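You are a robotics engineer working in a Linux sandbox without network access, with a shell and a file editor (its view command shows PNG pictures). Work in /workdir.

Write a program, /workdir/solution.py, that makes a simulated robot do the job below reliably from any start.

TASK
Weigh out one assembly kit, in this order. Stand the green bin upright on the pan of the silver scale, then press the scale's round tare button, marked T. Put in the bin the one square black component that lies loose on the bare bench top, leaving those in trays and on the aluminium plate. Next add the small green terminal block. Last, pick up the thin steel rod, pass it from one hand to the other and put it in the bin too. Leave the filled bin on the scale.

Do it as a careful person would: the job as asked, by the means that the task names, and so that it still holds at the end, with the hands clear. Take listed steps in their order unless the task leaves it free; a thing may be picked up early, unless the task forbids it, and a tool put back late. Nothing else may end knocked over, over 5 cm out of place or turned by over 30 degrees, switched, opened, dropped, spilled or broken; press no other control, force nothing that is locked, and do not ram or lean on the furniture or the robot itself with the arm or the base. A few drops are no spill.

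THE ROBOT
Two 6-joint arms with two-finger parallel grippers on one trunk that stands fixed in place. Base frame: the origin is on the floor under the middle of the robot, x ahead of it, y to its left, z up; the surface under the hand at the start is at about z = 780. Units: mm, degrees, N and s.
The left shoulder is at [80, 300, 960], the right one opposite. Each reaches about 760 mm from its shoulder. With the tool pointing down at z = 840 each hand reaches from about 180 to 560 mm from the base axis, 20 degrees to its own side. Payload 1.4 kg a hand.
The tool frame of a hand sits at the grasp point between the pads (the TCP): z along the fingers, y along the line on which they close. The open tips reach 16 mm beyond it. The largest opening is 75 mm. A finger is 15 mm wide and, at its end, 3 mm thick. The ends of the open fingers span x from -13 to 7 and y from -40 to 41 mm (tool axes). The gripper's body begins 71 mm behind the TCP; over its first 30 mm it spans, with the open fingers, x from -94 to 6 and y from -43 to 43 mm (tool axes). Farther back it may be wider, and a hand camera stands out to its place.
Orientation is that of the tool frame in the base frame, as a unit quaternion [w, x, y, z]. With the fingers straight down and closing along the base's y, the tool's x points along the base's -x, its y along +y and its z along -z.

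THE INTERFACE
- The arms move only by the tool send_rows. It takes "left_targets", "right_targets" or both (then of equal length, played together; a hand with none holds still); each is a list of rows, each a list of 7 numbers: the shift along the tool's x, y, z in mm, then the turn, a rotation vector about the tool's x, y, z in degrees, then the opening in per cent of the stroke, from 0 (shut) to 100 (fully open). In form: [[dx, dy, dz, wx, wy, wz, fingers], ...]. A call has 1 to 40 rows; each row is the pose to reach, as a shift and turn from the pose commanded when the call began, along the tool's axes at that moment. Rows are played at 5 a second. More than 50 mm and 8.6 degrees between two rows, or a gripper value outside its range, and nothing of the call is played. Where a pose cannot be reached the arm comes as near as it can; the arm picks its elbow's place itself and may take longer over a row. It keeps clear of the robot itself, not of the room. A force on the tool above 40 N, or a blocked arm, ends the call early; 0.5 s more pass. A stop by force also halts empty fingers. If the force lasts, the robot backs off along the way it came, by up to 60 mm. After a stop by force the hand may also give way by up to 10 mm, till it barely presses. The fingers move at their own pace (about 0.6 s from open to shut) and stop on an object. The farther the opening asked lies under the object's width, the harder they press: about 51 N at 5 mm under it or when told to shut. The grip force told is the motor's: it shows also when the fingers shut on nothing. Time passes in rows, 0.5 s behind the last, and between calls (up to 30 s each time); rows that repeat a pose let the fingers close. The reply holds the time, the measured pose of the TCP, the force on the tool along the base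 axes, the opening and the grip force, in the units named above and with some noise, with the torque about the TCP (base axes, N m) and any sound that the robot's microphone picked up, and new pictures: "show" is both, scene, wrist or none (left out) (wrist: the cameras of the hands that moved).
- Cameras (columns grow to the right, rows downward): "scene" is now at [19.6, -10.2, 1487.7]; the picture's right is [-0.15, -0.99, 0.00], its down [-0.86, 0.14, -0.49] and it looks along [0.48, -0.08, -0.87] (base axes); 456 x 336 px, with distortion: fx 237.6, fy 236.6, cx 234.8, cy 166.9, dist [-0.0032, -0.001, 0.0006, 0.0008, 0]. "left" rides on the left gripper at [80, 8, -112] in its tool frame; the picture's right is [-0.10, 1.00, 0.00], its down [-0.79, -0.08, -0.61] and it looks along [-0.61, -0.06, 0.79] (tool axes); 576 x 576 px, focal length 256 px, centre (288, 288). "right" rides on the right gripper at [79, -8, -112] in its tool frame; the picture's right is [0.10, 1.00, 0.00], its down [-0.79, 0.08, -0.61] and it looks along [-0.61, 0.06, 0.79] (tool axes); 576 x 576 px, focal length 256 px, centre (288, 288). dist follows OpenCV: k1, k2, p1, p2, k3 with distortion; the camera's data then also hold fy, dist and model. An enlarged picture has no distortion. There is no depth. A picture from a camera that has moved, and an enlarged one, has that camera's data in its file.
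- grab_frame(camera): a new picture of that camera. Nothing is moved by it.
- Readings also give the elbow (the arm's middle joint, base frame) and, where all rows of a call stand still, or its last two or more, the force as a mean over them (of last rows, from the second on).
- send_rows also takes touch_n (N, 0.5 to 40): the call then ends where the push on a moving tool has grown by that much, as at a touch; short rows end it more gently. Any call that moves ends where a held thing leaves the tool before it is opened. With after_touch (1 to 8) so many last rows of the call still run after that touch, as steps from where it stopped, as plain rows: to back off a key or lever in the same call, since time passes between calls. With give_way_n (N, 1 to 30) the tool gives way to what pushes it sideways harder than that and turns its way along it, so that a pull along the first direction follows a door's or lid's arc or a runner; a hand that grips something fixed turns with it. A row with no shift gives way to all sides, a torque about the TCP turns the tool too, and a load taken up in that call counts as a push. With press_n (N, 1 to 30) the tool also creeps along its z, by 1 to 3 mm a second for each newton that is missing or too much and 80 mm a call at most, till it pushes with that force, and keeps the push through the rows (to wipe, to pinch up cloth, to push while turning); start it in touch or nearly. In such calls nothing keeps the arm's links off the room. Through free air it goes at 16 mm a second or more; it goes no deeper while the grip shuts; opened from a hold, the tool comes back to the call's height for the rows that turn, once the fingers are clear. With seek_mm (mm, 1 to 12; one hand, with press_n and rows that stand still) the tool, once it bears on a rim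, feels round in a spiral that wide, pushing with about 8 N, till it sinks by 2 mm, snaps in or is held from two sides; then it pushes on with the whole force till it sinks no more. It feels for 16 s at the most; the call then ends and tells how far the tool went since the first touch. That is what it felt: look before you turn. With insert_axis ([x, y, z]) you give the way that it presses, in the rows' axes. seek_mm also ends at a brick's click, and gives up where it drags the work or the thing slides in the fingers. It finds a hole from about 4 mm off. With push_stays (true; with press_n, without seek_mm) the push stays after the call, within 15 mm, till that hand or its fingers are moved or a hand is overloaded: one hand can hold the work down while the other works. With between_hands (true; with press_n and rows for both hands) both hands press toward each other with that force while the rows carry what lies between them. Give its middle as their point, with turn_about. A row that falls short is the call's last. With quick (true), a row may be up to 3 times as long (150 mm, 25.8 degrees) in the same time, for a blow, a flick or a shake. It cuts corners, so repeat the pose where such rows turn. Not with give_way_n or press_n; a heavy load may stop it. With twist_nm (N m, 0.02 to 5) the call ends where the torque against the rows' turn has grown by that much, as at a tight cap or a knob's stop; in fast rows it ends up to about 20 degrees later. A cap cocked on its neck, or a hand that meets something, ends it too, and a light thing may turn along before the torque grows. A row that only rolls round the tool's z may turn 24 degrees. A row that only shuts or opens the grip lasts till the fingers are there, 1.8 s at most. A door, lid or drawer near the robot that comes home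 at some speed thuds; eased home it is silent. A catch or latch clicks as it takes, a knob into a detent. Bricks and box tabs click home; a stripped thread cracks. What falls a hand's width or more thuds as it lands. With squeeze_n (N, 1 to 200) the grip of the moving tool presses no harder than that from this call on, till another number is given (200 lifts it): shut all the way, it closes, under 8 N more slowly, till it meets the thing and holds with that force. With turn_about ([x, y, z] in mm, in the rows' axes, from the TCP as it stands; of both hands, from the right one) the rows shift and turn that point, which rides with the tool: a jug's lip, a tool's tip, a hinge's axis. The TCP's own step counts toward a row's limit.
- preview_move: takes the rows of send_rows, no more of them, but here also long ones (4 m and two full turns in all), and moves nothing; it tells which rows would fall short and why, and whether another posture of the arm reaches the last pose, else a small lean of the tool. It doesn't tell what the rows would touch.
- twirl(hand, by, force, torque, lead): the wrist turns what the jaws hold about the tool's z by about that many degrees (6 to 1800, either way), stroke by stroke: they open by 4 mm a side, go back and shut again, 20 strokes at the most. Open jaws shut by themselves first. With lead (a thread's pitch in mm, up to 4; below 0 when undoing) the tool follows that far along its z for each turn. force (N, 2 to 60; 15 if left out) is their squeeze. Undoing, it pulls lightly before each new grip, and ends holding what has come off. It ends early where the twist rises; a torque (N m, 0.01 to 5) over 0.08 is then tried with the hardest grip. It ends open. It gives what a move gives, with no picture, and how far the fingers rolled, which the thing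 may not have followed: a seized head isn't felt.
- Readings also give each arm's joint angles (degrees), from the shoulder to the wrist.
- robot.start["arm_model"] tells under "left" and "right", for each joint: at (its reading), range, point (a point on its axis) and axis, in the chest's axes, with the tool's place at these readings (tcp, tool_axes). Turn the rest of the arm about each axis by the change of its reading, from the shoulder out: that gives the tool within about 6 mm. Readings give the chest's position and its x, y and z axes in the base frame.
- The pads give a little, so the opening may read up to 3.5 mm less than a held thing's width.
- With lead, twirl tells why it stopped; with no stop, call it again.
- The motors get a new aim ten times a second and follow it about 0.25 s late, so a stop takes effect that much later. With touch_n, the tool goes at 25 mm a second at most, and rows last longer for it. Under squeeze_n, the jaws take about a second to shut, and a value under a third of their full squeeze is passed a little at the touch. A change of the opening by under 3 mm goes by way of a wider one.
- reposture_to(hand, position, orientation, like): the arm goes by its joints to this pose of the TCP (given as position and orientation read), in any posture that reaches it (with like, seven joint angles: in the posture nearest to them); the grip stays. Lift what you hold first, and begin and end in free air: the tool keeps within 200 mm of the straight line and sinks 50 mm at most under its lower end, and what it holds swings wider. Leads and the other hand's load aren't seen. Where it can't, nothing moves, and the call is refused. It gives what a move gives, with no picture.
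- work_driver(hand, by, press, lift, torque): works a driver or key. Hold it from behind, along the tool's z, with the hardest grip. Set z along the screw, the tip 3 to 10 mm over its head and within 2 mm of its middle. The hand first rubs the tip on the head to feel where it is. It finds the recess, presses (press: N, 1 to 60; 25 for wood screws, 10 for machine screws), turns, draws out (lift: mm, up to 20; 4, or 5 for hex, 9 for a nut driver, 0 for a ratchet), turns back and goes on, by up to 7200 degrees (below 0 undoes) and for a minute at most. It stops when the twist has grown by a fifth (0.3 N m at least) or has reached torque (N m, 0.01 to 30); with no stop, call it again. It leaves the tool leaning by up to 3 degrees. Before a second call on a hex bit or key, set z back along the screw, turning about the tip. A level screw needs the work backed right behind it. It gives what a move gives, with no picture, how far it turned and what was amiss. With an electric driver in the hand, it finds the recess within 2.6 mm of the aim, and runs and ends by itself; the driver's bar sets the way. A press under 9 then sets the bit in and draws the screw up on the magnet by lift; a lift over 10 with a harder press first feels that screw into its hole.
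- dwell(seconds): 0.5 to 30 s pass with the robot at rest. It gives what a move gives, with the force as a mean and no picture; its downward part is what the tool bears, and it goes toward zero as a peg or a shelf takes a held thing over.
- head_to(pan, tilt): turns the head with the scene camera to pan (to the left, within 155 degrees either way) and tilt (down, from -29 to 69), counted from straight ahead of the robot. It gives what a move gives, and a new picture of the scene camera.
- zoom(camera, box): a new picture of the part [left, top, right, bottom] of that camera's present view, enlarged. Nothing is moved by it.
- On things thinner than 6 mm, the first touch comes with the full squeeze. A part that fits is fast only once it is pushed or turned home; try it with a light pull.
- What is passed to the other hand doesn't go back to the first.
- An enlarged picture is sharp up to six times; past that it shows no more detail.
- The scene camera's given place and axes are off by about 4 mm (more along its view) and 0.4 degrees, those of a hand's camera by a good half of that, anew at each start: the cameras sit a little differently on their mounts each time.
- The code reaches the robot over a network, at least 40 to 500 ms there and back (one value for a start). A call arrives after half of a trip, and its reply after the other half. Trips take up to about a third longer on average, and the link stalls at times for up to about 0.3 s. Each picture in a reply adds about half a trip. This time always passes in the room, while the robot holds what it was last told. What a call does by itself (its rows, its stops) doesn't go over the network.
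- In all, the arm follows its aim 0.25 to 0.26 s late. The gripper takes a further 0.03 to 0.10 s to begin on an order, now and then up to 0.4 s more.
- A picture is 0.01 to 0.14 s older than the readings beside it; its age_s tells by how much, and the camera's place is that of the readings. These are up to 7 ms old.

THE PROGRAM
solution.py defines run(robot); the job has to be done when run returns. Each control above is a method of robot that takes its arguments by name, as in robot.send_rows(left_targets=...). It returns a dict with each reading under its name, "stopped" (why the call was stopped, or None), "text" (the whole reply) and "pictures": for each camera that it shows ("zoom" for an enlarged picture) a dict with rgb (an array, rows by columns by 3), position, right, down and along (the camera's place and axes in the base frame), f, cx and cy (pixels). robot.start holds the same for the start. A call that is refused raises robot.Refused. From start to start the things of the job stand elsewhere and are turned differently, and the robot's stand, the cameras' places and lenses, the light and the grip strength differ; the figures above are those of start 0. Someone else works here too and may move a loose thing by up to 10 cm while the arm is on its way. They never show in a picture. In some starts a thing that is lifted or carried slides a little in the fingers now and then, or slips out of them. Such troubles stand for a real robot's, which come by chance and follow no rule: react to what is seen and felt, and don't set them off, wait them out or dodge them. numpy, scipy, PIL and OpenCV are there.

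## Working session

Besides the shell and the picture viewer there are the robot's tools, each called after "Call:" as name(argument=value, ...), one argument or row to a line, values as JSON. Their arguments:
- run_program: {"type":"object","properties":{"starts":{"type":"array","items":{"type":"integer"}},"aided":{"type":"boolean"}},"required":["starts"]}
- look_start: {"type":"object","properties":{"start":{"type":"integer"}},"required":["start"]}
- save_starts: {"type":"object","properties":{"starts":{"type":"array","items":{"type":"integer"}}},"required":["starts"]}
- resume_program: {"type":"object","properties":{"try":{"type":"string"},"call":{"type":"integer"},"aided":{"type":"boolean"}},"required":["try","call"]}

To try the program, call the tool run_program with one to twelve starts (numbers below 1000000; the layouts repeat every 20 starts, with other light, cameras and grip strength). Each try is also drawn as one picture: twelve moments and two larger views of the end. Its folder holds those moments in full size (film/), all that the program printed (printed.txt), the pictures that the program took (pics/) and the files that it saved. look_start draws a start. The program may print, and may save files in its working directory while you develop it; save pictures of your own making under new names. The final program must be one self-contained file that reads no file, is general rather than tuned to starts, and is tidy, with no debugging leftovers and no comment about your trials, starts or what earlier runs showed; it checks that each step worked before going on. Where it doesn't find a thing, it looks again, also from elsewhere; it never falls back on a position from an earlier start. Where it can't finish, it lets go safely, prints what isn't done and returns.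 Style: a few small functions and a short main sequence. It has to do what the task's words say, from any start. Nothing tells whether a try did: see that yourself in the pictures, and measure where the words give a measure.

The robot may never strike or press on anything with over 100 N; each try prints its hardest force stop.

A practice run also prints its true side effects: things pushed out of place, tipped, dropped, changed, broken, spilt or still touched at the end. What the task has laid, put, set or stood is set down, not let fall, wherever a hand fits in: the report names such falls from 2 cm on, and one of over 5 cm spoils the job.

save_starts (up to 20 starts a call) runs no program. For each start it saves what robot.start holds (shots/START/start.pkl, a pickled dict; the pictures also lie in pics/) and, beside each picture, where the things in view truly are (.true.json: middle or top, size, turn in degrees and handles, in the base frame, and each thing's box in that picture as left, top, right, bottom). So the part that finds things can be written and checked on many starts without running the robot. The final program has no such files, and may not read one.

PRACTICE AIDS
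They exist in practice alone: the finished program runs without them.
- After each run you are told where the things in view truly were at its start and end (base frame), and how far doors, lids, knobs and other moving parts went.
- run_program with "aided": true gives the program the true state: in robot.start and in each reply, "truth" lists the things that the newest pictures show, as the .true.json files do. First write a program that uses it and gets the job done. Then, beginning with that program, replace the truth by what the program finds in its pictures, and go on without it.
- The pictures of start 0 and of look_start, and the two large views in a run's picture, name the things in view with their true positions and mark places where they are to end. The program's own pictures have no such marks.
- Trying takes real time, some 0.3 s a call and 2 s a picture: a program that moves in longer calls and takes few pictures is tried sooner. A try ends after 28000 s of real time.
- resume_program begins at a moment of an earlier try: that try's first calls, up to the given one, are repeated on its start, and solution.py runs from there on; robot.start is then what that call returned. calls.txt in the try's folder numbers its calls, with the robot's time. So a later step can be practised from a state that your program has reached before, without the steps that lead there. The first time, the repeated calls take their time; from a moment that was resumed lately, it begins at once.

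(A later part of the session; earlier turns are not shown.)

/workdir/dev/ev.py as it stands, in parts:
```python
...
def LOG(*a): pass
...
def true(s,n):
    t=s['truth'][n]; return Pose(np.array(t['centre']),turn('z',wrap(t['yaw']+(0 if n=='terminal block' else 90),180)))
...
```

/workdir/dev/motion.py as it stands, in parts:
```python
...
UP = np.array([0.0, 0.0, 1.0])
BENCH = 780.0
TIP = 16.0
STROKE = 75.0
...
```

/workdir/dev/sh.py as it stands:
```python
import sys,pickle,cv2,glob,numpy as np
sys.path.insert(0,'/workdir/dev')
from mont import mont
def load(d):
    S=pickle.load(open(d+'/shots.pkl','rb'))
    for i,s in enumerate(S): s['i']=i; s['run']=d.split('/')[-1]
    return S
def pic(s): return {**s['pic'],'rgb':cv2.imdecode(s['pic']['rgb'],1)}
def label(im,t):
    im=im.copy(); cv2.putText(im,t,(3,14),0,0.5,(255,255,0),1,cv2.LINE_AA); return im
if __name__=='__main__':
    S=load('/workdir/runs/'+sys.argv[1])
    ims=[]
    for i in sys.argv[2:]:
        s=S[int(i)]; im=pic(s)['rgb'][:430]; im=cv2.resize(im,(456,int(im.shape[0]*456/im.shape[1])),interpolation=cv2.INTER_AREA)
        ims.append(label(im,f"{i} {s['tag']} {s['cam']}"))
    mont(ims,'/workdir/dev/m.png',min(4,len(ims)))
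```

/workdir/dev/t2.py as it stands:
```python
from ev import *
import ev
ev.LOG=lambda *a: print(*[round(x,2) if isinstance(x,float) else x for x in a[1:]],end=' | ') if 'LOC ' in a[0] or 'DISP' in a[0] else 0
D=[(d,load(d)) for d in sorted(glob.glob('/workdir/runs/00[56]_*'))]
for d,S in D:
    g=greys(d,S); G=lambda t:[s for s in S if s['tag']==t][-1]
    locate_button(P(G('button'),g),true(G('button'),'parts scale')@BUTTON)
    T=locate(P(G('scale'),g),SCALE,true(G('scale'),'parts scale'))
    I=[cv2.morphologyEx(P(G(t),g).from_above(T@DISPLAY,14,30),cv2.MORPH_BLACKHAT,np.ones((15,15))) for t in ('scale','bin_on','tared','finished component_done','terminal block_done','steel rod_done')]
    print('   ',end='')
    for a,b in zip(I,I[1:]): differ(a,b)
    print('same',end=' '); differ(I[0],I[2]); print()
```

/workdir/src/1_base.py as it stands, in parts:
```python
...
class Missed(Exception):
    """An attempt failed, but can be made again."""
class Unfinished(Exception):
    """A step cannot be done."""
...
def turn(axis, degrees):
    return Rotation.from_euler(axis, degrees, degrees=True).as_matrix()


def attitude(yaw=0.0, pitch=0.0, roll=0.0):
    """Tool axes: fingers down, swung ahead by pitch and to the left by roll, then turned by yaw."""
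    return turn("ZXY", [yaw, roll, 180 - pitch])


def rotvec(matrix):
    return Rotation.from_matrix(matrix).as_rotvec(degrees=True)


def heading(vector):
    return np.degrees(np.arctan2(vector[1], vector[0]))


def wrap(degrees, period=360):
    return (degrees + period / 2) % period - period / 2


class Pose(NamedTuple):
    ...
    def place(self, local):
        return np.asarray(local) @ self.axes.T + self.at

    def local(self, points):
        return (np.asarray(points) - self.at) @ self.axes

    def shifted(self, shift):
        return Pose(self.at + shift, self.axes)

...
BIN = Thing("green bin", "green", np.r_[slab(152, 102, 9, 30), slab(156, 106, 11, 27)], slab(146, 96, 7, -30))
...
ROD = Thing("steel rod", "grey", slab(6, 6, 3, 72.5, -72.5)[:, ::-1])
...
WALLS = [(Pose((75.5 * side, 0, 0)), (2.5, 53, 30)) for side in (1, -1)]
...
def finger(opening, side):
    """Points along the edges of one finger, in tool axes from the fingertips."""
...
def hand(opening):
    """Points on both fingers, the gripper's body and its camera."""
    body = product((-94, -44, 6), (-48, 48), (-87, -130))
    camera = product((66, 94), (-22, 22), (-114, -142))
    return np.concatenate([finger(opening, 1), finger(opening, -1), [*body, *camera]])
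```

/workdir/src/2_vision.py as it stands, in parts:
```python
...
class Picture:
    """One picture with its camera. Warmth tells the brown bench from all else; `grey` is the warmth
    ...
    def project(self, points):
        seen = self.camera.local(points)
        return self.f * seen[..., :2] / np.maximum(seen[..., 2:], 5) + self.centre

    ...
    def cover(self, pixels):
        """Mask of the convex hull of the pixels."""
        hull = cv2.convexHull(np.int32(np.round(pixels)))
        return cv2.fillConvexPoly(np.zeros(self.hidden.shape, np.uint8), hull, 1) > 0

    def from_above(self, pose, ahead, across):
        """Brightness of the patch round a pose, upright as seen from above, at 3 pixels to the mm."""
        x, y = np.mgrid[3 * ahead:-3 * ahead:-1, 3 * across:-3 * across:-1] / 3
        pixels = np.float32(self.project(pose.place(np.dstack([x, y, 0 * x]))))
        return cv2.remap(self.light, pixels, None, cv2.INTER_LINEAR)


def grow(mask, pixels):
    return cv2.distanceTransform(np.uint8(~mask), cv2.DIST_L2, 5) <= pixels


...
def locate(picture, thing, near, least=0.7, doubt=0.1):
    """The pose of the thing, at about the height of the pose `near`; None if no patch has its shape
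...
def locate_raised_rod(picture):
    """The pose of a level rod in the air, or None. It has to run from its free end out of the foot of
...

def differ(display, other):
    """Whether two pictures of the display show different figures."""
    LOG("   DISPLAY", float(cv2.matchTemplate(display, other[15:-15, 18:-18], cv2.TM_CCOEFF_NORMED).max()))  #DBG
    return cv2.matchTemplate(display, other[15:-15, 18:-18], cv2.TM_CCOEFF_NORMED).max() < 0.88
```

```bash
cd /workdir && python3 - <<'E'
s=open('src/2_vision.py').read()
a=s.index('def differ(')
s=s[:a]+'''def differ(display, other):
    """Whether two pictures of the display show different figures before the unit."""
    LOG("   DISPLAY", float(cv2.matchTemplate(display, other[10:-22, 15:100], cv2.TM_CCOEFF_NORMED).max()))  #DBG
    return cv2.matchTemplate(display, other[10:-22, 15:100], cv2.TM_CCOEFF_NORMED).max() < 0.87


'''
open('src/2_vision.py','w').write(s)
E
cat > src/3_arm.py <<'E'
# ---------------------------------------------------------------- the robot

class Arm:
    """One arm, steered by the pose of its fingertips. Rows count from the commanded pose, `aim`."""

    def __init__(self, robot, name, side):
        self.robot, self.name, self.side = robot, name, side
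        self.shoulder = np.array([60.0, 300.0 * side, 960.0])
        self.grey = np.median(Picture(name, robot.start["pictures"][name]).warmth[500:560, 240:340])  # its own wrist
        self.opening, self.held, self.taken_at = STROKE, None, None
        self.read(robot.start)
        self.aim = self.pose

    def read(self, reply):
        axes = Rotation.from_quat(np.roll(reply[self.name + "_orientation"], -1)).as_matrix()
        self.pose = Pose(reply[self.name + "_position"] + TIP * axes[:, 2], axes)
        self.gap = reply[self.name + "_finger_gap"]

    def strain(self, pose):
        """How far a pose lies beyond the easy reach of the arm and the roll of its wrist."""
        wrist = pose.place((-44, 0, -166 - TIP)) - self.shoulder
        out = np.hypot(*wrist[:2])
        pitch = np.arctan2(pose.axes[:2, 2] @ wrist[:2] / out, -pose.axes[2, 2])
        stretch = np.hypot(out - 20 - 74 * np.sin(pitch), wrist[2] + 74 * np.cos(pitch))
        roll = abs(wrap(pose.yaw + 180 - heading(wrist)))
        return max(stretch - REACH, 0) + max(150 - out, 0) + max(roll - 100, 0)

    def move(self, goal, opening=None, step=30.0, hold=0):
        """Go straight to the goal, by `step` a row."""
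        self.opening = self.opening if opening is None else min(opening, STROKE)
        shift, spin = self.aim.local(goal.at), rotvec(self.aim.axes.T @ goal.axes)
        count = int(np.clip(np.ceil(max(np.linalg.norm(shift) / step, np.linalg.norm(spin) / 6)), 1, 40 - hold))
        rows = []
        for part in np.r_[1:count + 1, [count] * hold] / count:
            swing = TIP * (UP - Rotation.from_rotvec(part * spin, degrees=True).apply(UP))
            rows.append([*(part * shift + swing), *(part * spin), 100 * self.opening / STROKE])
        reply = self.robot.send_rows(**{self.name + "_targets": np.round(rows, 3).tolist()})
        self.read(reply)
        LOG(self.name[0], reply["time_s"], "aim", goal.at, "err", self.pose.at - goal.at, rotvec(self.pose.axes @ goal.axes.T), "F", np.array(reply[self.name + "_force"]), "gap", self.gap, reply["text"].split("head pan")[1].split("\n")[1:] or "", reply["stopped"] or "")  #DBG
        short = np.linalg.norm(self.pose.at - goal.at) > 35 or np.linalg.norm(rotvec(self.pose.axes.T @ goal.axes)) > 6
        if short: LOG("   SHORT")  #DBG
        self.aim = self.pose if short or reply["stopped"] else goal
        if self.held and self.gap < 1:
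            lost, self.held = self.held, None
            raise Missed(f"the {lost.name} slipped out of the fingers")

    def nudge(self, goal):
        """Add to the command what the measured pose still lacks."""
        self.move(Pose(self.aim.at + goal.at - self.pose.at, goal.axes @ self.pose.axes.T @ self.aim.axes), step=10)

    def settle(self, goal, opening=None, step=20.0):
        self.move(goal, opening, step)
        for _ in range(2):
            if np.linalg.norm(goal.at - self.pose.at) > 2:
                self.nudge(goal)

    def rise(self, height):
        if self.pose.at[2] < height - 8:
            self.settle(self.pose.shifted((height - self.pose.at[2]) * UP), step=15)

    def travel(self, goal, opening=None):
        """Go up, across and down to the goal."""
        self.rise(CRUISE)
        self.move(goal.shifted(max(CRUISE - goal.at[2], 0) * UP), opening)
        self.settle(goal)

    def lower(self, goal, beyond=0.0):
        """Go down to the goal, or up to `beyond` past it, in ever shorter steps until something bears the hand."""
        stalled = 0
        for _ in range(20):
            height = self.pose.at[2] - goal.at[2]
            if height + beyond < 1.5 or stalled >= 7:
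                break
            drop = min(height + beyond, max(0.5 * (height - 4), 4))
            self.nudge(goal.shifted((height - drop) * UP))
            stalled = stalled + drop if self.pose.at[2] - goal.at[2] > height - 0.3 * drop else 0
        LOG("   LOWERED", stalled >= 7, self.pose.at - goal.at)  #DBG
        if stalled >= 7:
            self.move(self.aim.shifted(5 * UP))

    def grip(self, thing, width):
        self.move(self.aim, 0, hold=2)
        if not 1 < self.gap < width + 8:
            self.release()
            raise Missed(f"the fingers did not close on the {thing.name}")
        self.held, self.taken_at = thing, self.pose

    def release(self, room=9):
        self.held = None
        self.move(self.aim, self.gap + room, hold=2)

    def park(self):
        rest = Pose(np.array([270.0, 430.0 * self.side, 980.0]), attitude(0, 10))
        if np.linalg.norm(self.aim.at - rest.at) > 1:
            self.rise(CRUISE)
            self.move(rest)

    def look(self):
        """A picture from the hand's camera, with the fingers masked."""
        picture = Picture(self.name, self.robot.grab_frame(camera=self.name)["pictures"][self.name], self.grey)
        for side in (1, -1):
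            picture.hidden |= grow(picture.cover(picture.project(self.pose.place(finger(self.gap, side)))), 6)
        return picture


class Cell:
    """The robot at its bench, with the poses at which things were last seen."""

    def __init__(self, robot):
        self.robot, self.seen, self.passed_to = robot, {}, None
        self.arms = Arm(robot, "left", 1), Arm(robot, "right", -1)
        self.park()
        view = Picture("scene", robot.head_to(pan=0, tilt=58)["pictures"]["scene"])
        column, row = np.int32(view.project((100, 0, 900)))
        view.grey = np.median(view.warmth[row - 10:row + 10, column - 30:column + 30])  # the robot's own plate
        self.view = view

    def park(self):
        for arm in self.arms:
            arm.park()

    def arms_by(self, point):
        """The arm on that side of the scale on which the point lies, then the other."""
        return self.arms if point[1] > self.seen[SCALE].at[1] else self.arms[::-1]

    def zoom(self, view, point, factor):
        """A new, enlarged picture of the part of a view round the point."""
        size = np.array(view.rgb.shape[1::-1])
        half = size / factor / 2
        middle = np.clip(view.project(point), half, size - half)
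        reply = self.robot.zoom(camera=view.name, box=np.round([*(middle - half), *(middle + half)]).tolist())
        return Picture(view.name, reply["pictures"]["zoom"], view.grey)

    def resting(self, thing, pose):
        """The pose, at the height at which the thing would rest there on the bench or the scale."""
        on_scale = thing is not SCALE and (np.abs(self.seen[SCALE].local(pose.at)) < SCALE.half)[:2].all()
        return pose.shifted((BENCH + thing.half[2] + 2 * SCALE.half[2] * on_scale - pose.at[2]) * UP)

    def lookouts(self, thing):
        """Views, each with a point to look at and an enlargement: from the head first, then from the hands."""
        if thing in self.seen:
            yield self.view, self.seen[thing].at, 3
        for x, y, factor in [*product([400], (-180, 180), [2.5]), *product((280, 500), (0, -280, 280), [3.5])]:
            yield self.view, np.array([x, y, BENCH]), factor
        for arm, x in product(self.arms, (280, 480)):
            arm.travel(Pose(np.array([x, 300.0 * arm.side, 960]), attitude(-80 * arm.side)))
            view = arm.look()
            for ahead, y in product((-80, 80), (280, 80)):
                yield view, np.array([x + ahead, y * arm.side, BENCH]), 2.5
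            arm.park()

    def find(self, thing):
        self.robot.tag = "find " + thing.name  #DBG
        for view, point, factor in self.lookouts(thing):
            level = Pose(np.array([*point[:2], BENCH + thing.half[2]]))
            rough = locate(self.zoom(view, point, factor), thing, level, least=0.6)
            pose = rough and locate(self.zoom(view, rough.at, 4), thing, self.resting(thing, rough), least=0.75)
            if pose:
                self.seen[thing] = pose
                return pose
        raise Unfinished(f"the {thing.name} is nowhere to be seen")

    def display(self):
        """The dark figures on the scale's display, as a picture."""
        self.robot.tag = "display"  #DBG
        pose = self.seen[SCALE] @ DISPLAY
        light = self.zoom(self.view, pose.at, 5).from_above(pose, 14, 30)
        return cv2.morphologyEx(light, cv2.MORPH_BLACKHAT, np.ones((15, 15)))

    def obstacles(self, *things):
        return [SHELF] + [(self.seen[thing], thing.half) for thing in things]


E
cat > src/4_plan.py <<'E'
# ---------------------------------------------------------------- choosing poses for the hand

def awkwardness(arm, pose, points, boxes):
    """The cost of a hand pose: strain on the way down to it, and want of room between its points and the boxes."""
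    def distance(box, half):
        beyond = np.abs(box.local(pose.place(points))) - half
        return (np.linalg.norm(np.maximum(beyond, 0), axis=1) + np.minimum(beyond.max(axis=1), 0)).min()

    room = min(distance(*box) for box in boxes)
    return 4 * arm.strain(pose.shifted(70 * UP)) + 0.3 * max(15 - room, 0) ** 2


def plan_bin_grip(cell, start, goal):
    """The arm, and its pose on a long wall of the bin, that suit both ends of the carry."""
    def cost(choice):
        arm, grip = choice
        lean = abs(np.degrees(np.arccos(-grip.axes[2, 2])) - 20)
        return lean + sum(awkwardness(arm, end @ grip, hand(50), [SHELF]) + np.linalg.norm(end.place(grip.at) - arm.shoulder) / 20
                          for end in (start, goal))

    grips = [Pose((0, y, 0), attitude(yaw, pitch)) for y, yaw, pitch in product((49, -49), (0, 180), range(0, 45, 4))]
    return min(product(cell.arms, grips), key=cost)


def plan_grip(cell, arm, thing):
    """The hand's pose on a small thing, and the width that it closes on."""
    choices = []
    for yaw, pitch in product((0, 90, 180, 270), range(-12, 40, 4)):
        grip = Pose(turn("z", yaw) @ (42 * (thing is ROD), 0, -thing.half[2]), attitude(yaw, pitch))
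        width, pose = np.ptp(thing.shape @ grip.axes[:, 1]), cell.seen[thing] @ grip
        cost = awkwardness(arm, pose, hand(width + 28), cell.obstacles(SCALE, BIN)) + abs(pitch) + abs(wrap(pose.yaw + 180)) / 10
        if width + 28 < STROKE:
            choices.append((cost, grip, width))
    return min(choices, key=lambda choice: choice[0])[1:]


def plan_spot(cell, arm, thing, width, diagonal):
    """The hand's pose on the floor of the bin: on the diagonal for the rod, beside it for the other parts."""
    def cost(choice):
        x, y, yaw, pitch = choice
        beside = abs(turn("z", diagonal)[:2, 1] @ (x, y))
        return awkwardness(arm, cell.seen[BIN] @ spot(*choice), points, walls) + pitch / 3 - min(beside, 30) / 2

    def spot(x, y, yaw, pitch):
        return Pose((x, y, 8 - BIN.half[2]), attitude(yaw, pitch))

    points, walls = hand(width + 8), [(cell.seen[BIN] @ wall, half) for wall, half in WALLS]
    places = ([0], [0], [diagonal]) if thing is ROD else (range(-36, 37, 12), range(-18, 19, 6), range(-60, 61, 20))
    return spot(*min(product(*places, range(10, 46, 5)), key=cost))


E
cat > src/5_task.py <<'E'
# ---------------------------------------------------------------- the steps

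def steer(arm, pose, grip, clear, sight):
    """Hover `clear` of the grip on something, until `sight` shows it where the hand expects it; gives its pose."""
    first = pose
    for _ in range(3):
        expected, pose = pose, sight(arm.look(), pose)
        if not pose or np.linalg.norm(pose.at - first.at) > 40 or abs(wrap(pose.yaw - first.yaw)) > 20:
            raise Missed(f"the {arm.name} hand does not see its target where it was")
        pose = Pose(pose.at, turn("z", pose.yaw))
        arm.nudge((pose @ grip).shifted(clear))
        if np.linalg.norm(pose.at - expected.at) < 4:
            return pose
    raise Missed(f"the {arm.name} hand does not come to rest over its target")


def sight_bin(picture, near):
    """The bin as it stands under its rim; a tilt that the hand's camera sees is the camera's own."""
    pose = locate(picture, BIN, near, doubt=3)
    return pose and pose.shifted(BIN.half[2] * (pose.axes[:, 2] - UP))


def stand_bin(cell):
    """Carry the bin to the pan by its wall, unless it stands there already."""
    goal, start = cell.find(SCALE) @ ON_PAN, cell.find(BIN)
    if np.linalg.norm(start.at - goal.at) < 11 and abs(wrap(start.yaw - goal.yaw, 180)) < 10:
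        return True
    goal = Pose(goal.at, turn("z", start.yaw + wrap(goal.yaw - start.yaw, 180)))
    arm, grip = plan_bin_grip(cell, start, goal)
    arm.travel((start @ grip).shifted(58 * UP), 50)
    cell.robot.tag = "bin"  #DBG
    pose = steer(arm, start, grip, 52 * UP, sight_bin)
    pose = pose.shifted((start.at[2] - pose.at[2]) * UP)
    arm.lower(pose @ grip)
    arm.grip(BIN, 2)
    goal = Pose(goal.at + pose.at - start.at, turn("z", pose.yaw - start.yaw) @ goal.axes) @ grip
    arm.rise(goal.at[2] + 26)
    arm.settle(goal.shifted(24 * UP))
    arm.lower(goal, beyond=12)
    arm.release(30)
    return False


def tare(cell):
    before, button = cell.display(), cell.seen[SCALE] @ BUTTON
    arm = cell.arms_by(button.at)[0]
    presses = [Pose((0, 0, 0), attitude(-yaw * arm.side, pitch, roll * arm.side))
               for pitch, roll, yaw in product((0, 10), (15, 8, 25), (90, 70, 110, 130))]
    press = min(presses, key=lambda pose: awkwardness(arm, button @ pose, hand(0), cell.obstacles(BIN)))
    arm.travel((button @ press).shifted((-8, 0, 35)), 0)
    cell.robot.tag = "button"  #DBG
    button = steer(arm, button, press, 24 * UP, locate_button)
    arm.lower(button @ press, beyond=14)
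    arm.park()
    return differ(before, cell.display())


def pick(cell, arm, thing):
    """Take a small thing from where it was last seen; gives the hand's pose on it."""
    def sight(picture, near):
        return locate(picture, thing, near)

    cell.robot.tag = "pick " + thing.name  #DBG
    grip, width = plan_grip(cell, arm, thing)
    arm.travel((cell.seen[thing] @ grip).shifted(36 * UP), width + 28)
    pose = steer(arm, cell.seen[thing], grip, 30 * UP, sight)
    arm.lower(pose @ grip, beyond=12)
    pose = sight(arm.look(), pose)
    if not pose or np.linalg.norm(pose.place(grip.at) - arm.pose.at) > 10:
        raise Missed(f"the {thing.name} is not between the fingers")
    arm.grip(thing, width)
    return grip


def put(cell, arm, spot):
    cell.robot.tag = "put " + arm.held.name  #DBG
    arm.travel((cell.seen[BIN] @ spot).shifted(84 * UP))
    pose = steer(arm, cell.seen[BIN], spot, 70 * UP, sight_bin)
    arm.lower(pose @ spot, beyond=10)
    arm.release(8)
    arm.park()


def hand_over(cell, giver, taker, grip, spot):
    """Pass the rod low over the bench, both hands leaning apart. The taker grips it in the middle,
    pitched as it will be in the bin."""
    def sight(view, near):
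        r = locate_raised_rod(cell.zoom(view, near.place((-ROD.half[0], 0, 0)), 3)); LOG("   LOC raised", r and (r.at, r.yaw, "d", r.at - near.at)); return r  #DBG
        return locate_raised_rod(cell.zoom(view, near.place((-ROD.half[0], 0, 0)), 3))

    def cost(rod):
        return (sum(awkwardness(arm, rod @ pose, hand(STROKE), boxes) for arm, pose in ((giver, give), (taker, take)))
                + np.linalg.norm(rod.at - cell.seen[ROD].at) / 10)

    cell.robot.tag = "pass"  #DBG
    give = Pose(0 * UP, turn("x", -50 * giver.side) @ turn("z", 180 - grip.yaw)) @ grip
    lean = turn("x", -35 * taker.side)
    take = Pose(lean @ (0, 0, -9), lean @ turn("z", 180 - spot.yaw) @ spot.axes)
    boxes = [SHELF, (cell.seen[SCALE], SCALE.half + (20, 30, 20)), (cell.seen[BIN], BIN.half + 15)]
    rod = min((Pose(np.array([x, y, BENCH + 40])) for x, y in product(range(280, 421, 20), range(-300, 301, 20))), key=cost)
    giver.rise(BENCH + 45)
    giver.settle(rod @ give, step=15)
    taker.travel((rod @ take).shifted(90 * lean[:, 2]), 52)
    taker.settle((rod @ take).shifted(42 * lean[:, 2]))
    rod = steer(taker, rod, take, 28 * lean[:, 2], sight)
    for back in (10, 0, 0):
        taker.nudge((rod @ take).shifted(back * lean[:, 2]))
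    giver.look()  #DBG
    taker.grip(ROD, 6)
    giver.release(25)
    cell.passed_to = taker
    giver.move(giver.aim @ Pose((0, 0, -60)), step=12)
    giver.park()


def add(cell, thing, diagonal):
    before = cell.display()
    arm, other = cell.arms_by(cell.find(thing).at)
    grip = pick(cell, arm, thing)
    spot = plan_spot(cell, other if thing is ROD else arm, thing, arm.gap, diagonal)
    if thing is ROD:
        hand_over(cell, arm, other, grip, spot)
        arm = other
    put(cell, arm, spot)
    return differ(before, cell.display())


def clear_hands(cell):
    """Set down what a hand still holds where it took it, and park."""
    for arm in sorted(cell.arms, key=lambda arm: bool(arm.held)):
        try:
            if arm.held:
                arm.travel(arm.taken_at.shifted(30 * UP))
                arm.lower(arm.taken_at, beyond=45)
                arm.release()
        except Missed as why:
            print(why)
        arm.park()


def insist(step, cell, *args):
    """Repeat a step until it finds its work done."""
    for _ in range(6):
        LOG("STEP", step.__name__, *[getattr(a, "name", a) for a in args])  #DBG
        try:
            if step(cell, *args):
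                return
        except Missed as why:
            LOG("MISSED", why)  #DBG
            print(f"Trying again: {why}.")
        finally:
            clear_hands(cell)
    raise Unfinished("it failed at every attempt")


def run(robot):
    cell = Cell(robot)
    steps = [("stand the bin on the scale", stand_bin),
             ("tare the scale", tare),
             ("add the black component", add, COMPONENT, -30),
             ("add the terminal block", add, BLOCK, -30),
             ("pass the rod over and add it", add, ROD, -30),
             ("leave the filled bin on the scale", stand_bin)]
    for number, (_, step, *args) in enumerate(steps):
        try:
            insist(step, cell, *args)
        except Unfinished as why:
            print(f"Stopped, as {why}. Not done: {'; '.join(step[0] for step in steps[number:])}.")
            return
    print("The kit is weighed out.")
E
cat > dev/plan.py <<'E'
from ev import *
class A(Arm):
    def __init__(s,name,side): s.name,s.side=name,side; s.shoulder=np.array([60.,300*side,960])
class C(Cell):
    def __init__(s): s.arms=A('left',1),A('right',-1); s.seen={}
def d(p): 
    e=Rotation.from_matrix(p.axes).as_euler('ZXY',degrees=True); return '%s y%.0f p%.0f r%.0f'%(np.int32(np.round(p.at)),e[0],wrap(180-e[2]),e[1])
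import json
pans=sorted({tuple(t['top'][:2]) for i in range(20) for t in (lambda j: j['things'] if isinstance(j,dict) else j)(json.load(open(glob.glob(f'/workdir/shots/{i}/**/*scene*.true.json',recursive=True)[0]))) if t['name']=='parts scale pan'})
for pan in pans:
    c=C(); P0=np.array([*pan,0.]); L,R=c.arms
    c.seen[SCALE]=Pose(P0+[-18,0,789]); start=Pose(P0+[-38,200,810]); c.seen[BIN]=c.seen[SCALE]@ON_PAN
    c.seen[COMPONENT]=Pose(P0+[-178,160,783]); c.seen[BLOCK]=Pose(P0+[32,-160,787],turn('z',90)); c.seen[ROD]=Pose(P0+[-128,-170,783])
    a,g=plan_bin_grip(c,start,c.seen[BIN]); o=[pan,'bin',a.name,d(g)]
    for th,a in((COMPONENT,L),(BLOCK,R),(ROD,R)):
        g,w=plan_grip(c,a,th); t0=time.time(); a2=L if th is ROD else a; s=plan_spot(c,a2,th,w,-30)
        o+=['|',d(c.seen[th]@g).split(']')[1],'->',d(s),'s%.0f a%.0f'%(a2.strain((c.seen[BIN]@s).shifted(70*UP)),awkwardness(a2,c.seen[BIN]@s,hand(w+8),[(c.seen[BIN] @ wall, half) for wall, half in WALLS]))]
    print(*o)
E
cd dev && python3 t2.py && time python3 plan.py | sed 's/ r0//g; s/ -22\]/]/g'
```

```text
13.33 9.0 0.66 |    0.59 | 0.81 | 0.71 | 0.54 | 0.53 | same 0.98 | 
5.67 2.67 0.75 |    0.57 | 0.78 | 0.71 | 0.5 | 0.59 | same 0.99 | 
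-3.33 -5.0 0.87 |    0.57 | 0.78 | 0.71 | 0.5 | 0.55 | same 0.98 | 
1.0 -8.0 0.86 |    0.6 | 0.8 | 0.73 | 0.59 | 0.65 | same 0.98 | 
10.67 -3.67 0.85 |    0.58 | 1.0 | 0.83 | 0.74 | 0.99 | same 0.56 | 
7.0 -0.67 0.76 |    0.49 | 0.78 | 0.65 | 0.35 | 0.56 | same 0.99 | 
0.67 0.67 0.77 |    0.62 | 0.75 | 0.74 | 0.58 | 0.65 | same 0.99 | 
(388.0, -100.0) bin left [ 0 49  0] y-0 p20 |  y-90 p0 -> [-36   0] y-0 p15 s0 a3 |  y-0 p0 -> [-36   0] y-0 p10 s0 a8 |  y-0 p0 -> [  0   0] y-30 p20 s0 a6
(438.0, -50.0) bin left [ 0 49  0] y-0 p20 |  y-0 p0 -> [-36   0] y-0 p15 s0 a3 |  y-0 p0 -> [-36   0] y-0 p10 s0 a8 |  y-0 p0 -> [  0   0] y-30 p20 s0 a6
(438.0, 0.0) bin left [ 0 49  0] y-0 p20 |  y-0 p0 -> [-36   0] y-0 p10 s0 a2 |  y-0 p0 -> [-36   0] y-0 p10 s0 a8 |  y-0 p0 -> [  0   0] y-30 p15 s0 a3
(488.0, -100.0) bin right [  0 -49   0] y-0 p24 |  y-0 p0 -> [-12   0] y-0 p40 s0 a22 |  y-0 p4 -> [-36   0] y-0 p10 s0 a8 |  y-0 p0 -> [  0   0] y-30 p35 s0 a70
(488.0, 0.0) bin left [ 0 49  0] y-0 p20 |  y-0 p0 -> [-36   0] y-0 p15 s0 a3 |  y-0 p8 -> [-36   0] y-0 p15 s0 a11 |  y-0 p0 -> [  0   0] y-30 p20 s0 a6
(488.0, 50.0) bin left [ 0 49  0] y-0 p20 |  y-0 p0 -> [-36   0] y-0 p10 s0 a2 |  y-0 p12 -> [-24   0] y-0 p25 s0 a20 |  y-0 p0 -> [  0   0] y-30 p15 s0 a3
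(538.0, -50.0) bin left [ 0 49  0] y-0 p36 |  y-0 p0 -> [-12   0] y-0 p40 s0 a22 |  y-0 p16 -> [-36   0] y-0 p20 s0 a15 |  y-0 p0 -> [  0   0] y-30 p35 s0 a70
(538.0, 0.0) bin left [ 0 49  0] y-0 p28 |  y-0 p0 -> [-24   0] y-0 p25 s1 a13 |  y-0 p20 -> [-24   0] y-0 p25 s1 a26 |  y-0 p0 -> [  0   0] y-30 p30 s0 a39
(538.0, 50.0) bin left [ 0 49  0] y-0 p20 |  y-0 p0 -> [-36   0] y-0 p20 s0 a7 |  y-0 p24 -> [-24   0] y-0 p35 s0 a39 |  y-0 p0 -> [  0   0] y-30 p25 s0 a20
(538.0, 100.0) bin left [ 0 49  0] y-0 p20 |  y-0 p0 -> [-36   0] y-0 p15 s0 a3 |  y-0 p28 -> [  0  18] y20 p45 s0 a69 |  y-0 p0 -> [  0   0] y-30 p20 s0 a6
real	0m9.561s
user	0m9.697s
sys	0m0.052s
```

```bash
cd /workdir && python3 - <<'E'
s=open('src/4_plan.py').read()
a=s.index('def plan_spot')
s=s[:a]+'''class Spot(NamedTuple):
    """A place on the floor of the bin, with the attitude of the hand there."""
    x: float
    y: float
    yaw: float
    pitch: float
    roll: float

    @property
    def pose(self):
        return Pose((self.x, self.y, 8 - BIN.half[2]), attitude(self.yaw, self.pitch, self.roll))


def plan_spot(cell, arm, thing, width):
    """The rod fits only along a diagonal of the bin; the other parts go beside that, apart from each other."""
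    def cost(spot):
        beside = min(abs(turn("z", DIAGONAL)[:2, 1] @ spot[:2]), 28)
        apart = min([np.hypot(spot.x - other.x, spot.y - other.y) for other in cell.spots] + [36])
        return (awkwardness(arm, cell.seen[BIN] @ spot.pose, points, walls)
                + (spot.pitch + abs(spot.roll)) / 3 - beside - 2 * apart)

    points, walls = hand(width + 8), [(cell.seen[BIN] @ wall, half) for wall, half in WALLS]
    if thing is ROD:
        places = [0], [0], (DIAGONAL, -DIAGONAL)
    else:
        places = range(-36, 37, 12), range(-16, 17, 8), -arm.side * np.array([0, 20, 40, 60])
    return min(map(Spot._make, product(*places, range(10, 46, 5), (0, -10, 10))), key=cost)


'''
open('src/4_plan.py','w').write(s)
s=open('src/1_base.py').read()
s=s.replace('''bent

''','''bent
DIAGONAL = -30  # heading of the bin's diagonal

''',1)
open('src/1_base.py','w').write(s)
s=open('src/3_arm.py').read()
s=s.replace("self.robot, self.seen, self.passed_to = robot, {}, None","self.robot, self.seen, self.spots, self.passed_to = robot, {}, [], None")
open('src/3_arm.py','w').write(s)
s=open('src/2_vision.py').read()
s=s.replace("< 0.87","< 0.9")
open('src/2_vision.py','w').write(s)
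s=open('src/5_task.py').read()
s=s.replace('''    arm.travel((cell.seen[BIN] @ spot).shifted(84 * UP))
    pose = steer(arm, cell.seen[BIN], spot, 70 * UP, sight_bin)
    arm.lower(pose @ spot, beyond=10)
    arm.release(8)
''','''    LOG("   SPOT", spot)  #DBG
    arm.travel((cell.seen[BIN] @ spot.pose).shifted(84 * UP))
    pose = steer(arm, cell.seen[BIN], spot.pose, 70 * UP, sight_bin)
    arm.lower(pose @ spot.pose, beyond=14)
    arm.release(8)
    cell.spots.append(spot)
''')
s=s.replace('lean @ turn("z", 180 - spot.yaw) @ spot.axes','lean @ attitude(0, spot.pitch)').replace(", diagonal","").replace(", -30)",")")
open('src/5_task.py','w').write(s)
s=open('dev/plan.py').read()
s=s.replace("s.seen={}","s.seen={}; s.spots=[]").replace("s=plan_spot(c,a2,th,w,-30)","s=plan_spot(c,a2,th,w); c.spots.append(s); s=s.pose")
open('dev/plan.py','w').write(s)
E
cat > dev/build.sh <<'E'
#!/bin/bash
# build.sh [final]
cd /workdir
if [ "$1" = final ]; then cat src/*.py | grep -v '#DBG' > solution.py; else cat src/*.py dev/dbg.py > solution.py; fi
python3 -m py_compile solution.py && wc -l solution.py; rm -rf __pycache__
E
chmod +x dev/build.sh; dev/build.sh; cd dev && time python3 plan.py | sed 's/ r-\?0//g; s/ -22\]/]/g; s/ y-0//g'
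```

```text
713 solution.py
(388.0, -100.0) bin left [ 0 49  0] p20 |  y-90 p0 -> [-36   0] p15 s0 a3 |  p0 -> [ 24   0] p15 s0 a11 |  p0 -> [  0   0] y-30 p20 s0 a6
(438.0, -50.0) bin left [ 0 49  0] p20 |  p0 -> [-36   0] p15 s0 a3 |  p0 -> [ 24   0] p15 s0 a11 |  p0 -> [  0   0] y-30 p20 s0 a6
(438.0, 0.0) bin left [ 0 49  0] p20 |  p0 -> [-36   0] p10 s0 a2 |  p0 -> [ 24   0] p15 s0 a11 |  p0 -> [  0   0] y-30 p15 s0 a3
(488.0, -100.0) bin right [  0 -49   0] p24 |  p0 -> [-24 -16] p30 r-10 s0 a32 |  p4 -> [ 24   0] p15 s0 a11 |  p0 -> [  0   0] y-30 p35 r10 s0 a22
(488.0, 0.0) bin left [ 0 49  0] p20 |  p0 -> [-36   0] p15 s0 a3 |  p8 -> [ 24   0] p25 s0 a20 |  p0 -> [  0   0] y-30 p20 s0 a6
(488.0, 50.0) bin left [ 0 49  0] p20 |  p0 -> [-36   0] p10 s0 a2 |  p12 -> [ 36   8] y60 p35 r-10 s0 a36 |  p0 -> [  0   0] y-30 p15 s0 a3
(538.0, -50.0) bin left [ 0 49  0] p36 |  p0 -> [-24 -16] p30 r-10 s0 a32 |  p16 -> [ 36   8] y20 p30 s0 a39 |  p0 -> [  0   0] y-30 p35 r10 s0 a22
(538.0, 0.0) bin left [ 0 49  0] p28 |  p0 -> [-36 -16] p20 r-10 s0 a18 |  p20 -> [ 36   8] y60 p35 r-10 s0 a36 |  p0 -> [  0   0] y-30 p30 r10 s0 a5
(538.0, 50.0) bin left [ 0 49  0] p20 |  p0 -> [-36 -16] p15 r-10 s0 a16 |  p24 -> [ 36  16] y60 p40 r-10 s0 a43 |  p0 -> [  0   0] y-30 p30 r10 s0 a5
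(538.0, 100.0) bin left [ 0 49  0] p20 |  p0 -> [-36   0] p15 s0 a3 |  p28 -> [ 24  16] y60 p45 r-10 s0 a65 |  p0 -> [  0   0] y-30 p20 s0 a6
real	0m10.519s
user	0m10.683s
sys	0m0.032s
```

```bash
cd /workdir && python3 - <<'E'
s=open('src/4_plan.py').read()
s=s.replace('''    """A place on the floor of the bin, with the attitude of the hand there."""
    x: float
    y: float
''','''    """A place on or just over the floor of the bin, with the attitude of the hand there."""
    x: float
    y: float
    lift: float
''').replace("8 - BIN.half[2]","6 + self.lift - BIN.half[2]").replace("- beside - 2 * apart","+ 2 * spot.lift - beside / 2 - apart")
s=s.replace("[0], [0], (DIAGONAL","[0], [0], [0], (DIAGONAL").replace("range(-16, 17, 8), ","range(-16, 17, 8), (0, 7), ")
open('src/4_plan.py','w').write(s)
s=open('src/5_task.py').read()
s=s.replace("spot.pose, beyond=14)","spot.pose, beyond=0 if spot.lift else 14)")
open('src/5_task.py','w').write(s)
E
dev/build.sh; cd dev && time python3 plan.py | sed 's/ r-\?0//g; s/ -24\]/]/g; s/ y-0//g'
```

```text
714 solution.py
(388.0, -100.0) bin left [ 0 49  0] p20 |  y-90 p0 -> [-36   0] p15 s0 a4 |  p0 -> [ 12   0] p10 s0 a12 |  p0 -> [  0   0] y-30 p20 s0 a9
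(438.0, -50.0) bin left [ 0 49  0] p20 |  p0 -> [-36   0] p15 s0 a4 |  p0 -> [ 12   0] p10 s0 a12 |  p0 -> [  0   0] y-30 p20 s0 a9
(438.0, 0.0) bin left [ 0 49  0] p20 |  p0 -> [-36   0] p10 s0 a3 |  p0 -> [ 24   0] p15 s0 a14 |  p0 -> [  0   0] y-30 p15 s0 a5
(488.0, -100.0) bin right [  0 -49   0] p24 |  p0 -> [  0   0] p40 s0 a22 |  p4 -> [-36   0] p10 s0 a12 |  p0 -> [  0   0] y-30 p35 r10 s0 a33
(488.0, 0.0) bin left [ 0 49  0] p20 |  p0 -> [-36   0] p15 s0 a4 |  p8 -> [  0   0] p20 s0 a19 |  p0 -> [  0   0] y-30 p20 s0 a9
(488.0, 50.0) bin left [ 0 49  0] p20 |  p0 -> [-36   0] p10 s0 a3 |  p12 -> [ 36   8 -17] y60 p35 r-10 s0 a19 |  p0 -> [  0   0] y-30 p15 s0 a5
(538.0, -50.0) bin left [ 0 49  0] p36 |  p0 -> [  0   0] p40 s0 a22 |  p16 -> [-36   0] p20 s0 a19 |  p0 -> [  0   0] y-30 p35 r10 s0 a33
(538.0, 0.0) bin left [ 0 49  0] p28 |  p0 -> [-24   0] p25 s1 a14 |  p20 -> [ 36   8 -17] y60 p35 r-10 s0 a19 |  p0 -> [  0   0] y-30 p30 r10 s0 a11
(538.0, 50.0) bin left [ 0 49  0] p20 |  p0 -> [-36   0] p20 s0 a10 |  p24 -> [ 12   8 -17] y60 p35 r-10 s0 a19 |  p0 -> [  0   0] y-30 p30 r10 s0 a11
(538.0, 100.0) bin left [ 0 49  0] p20 |  p0 -> [-36   0] p10 s0 a4 |  p28 -> [ 24  16 -17] y60 p45 r-10 s0 a44 |  p0 -> [  0   0] y-30 p20 s0 a9
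real	0m23.158s
user	0m22.978s
sys	0m0.070s
```

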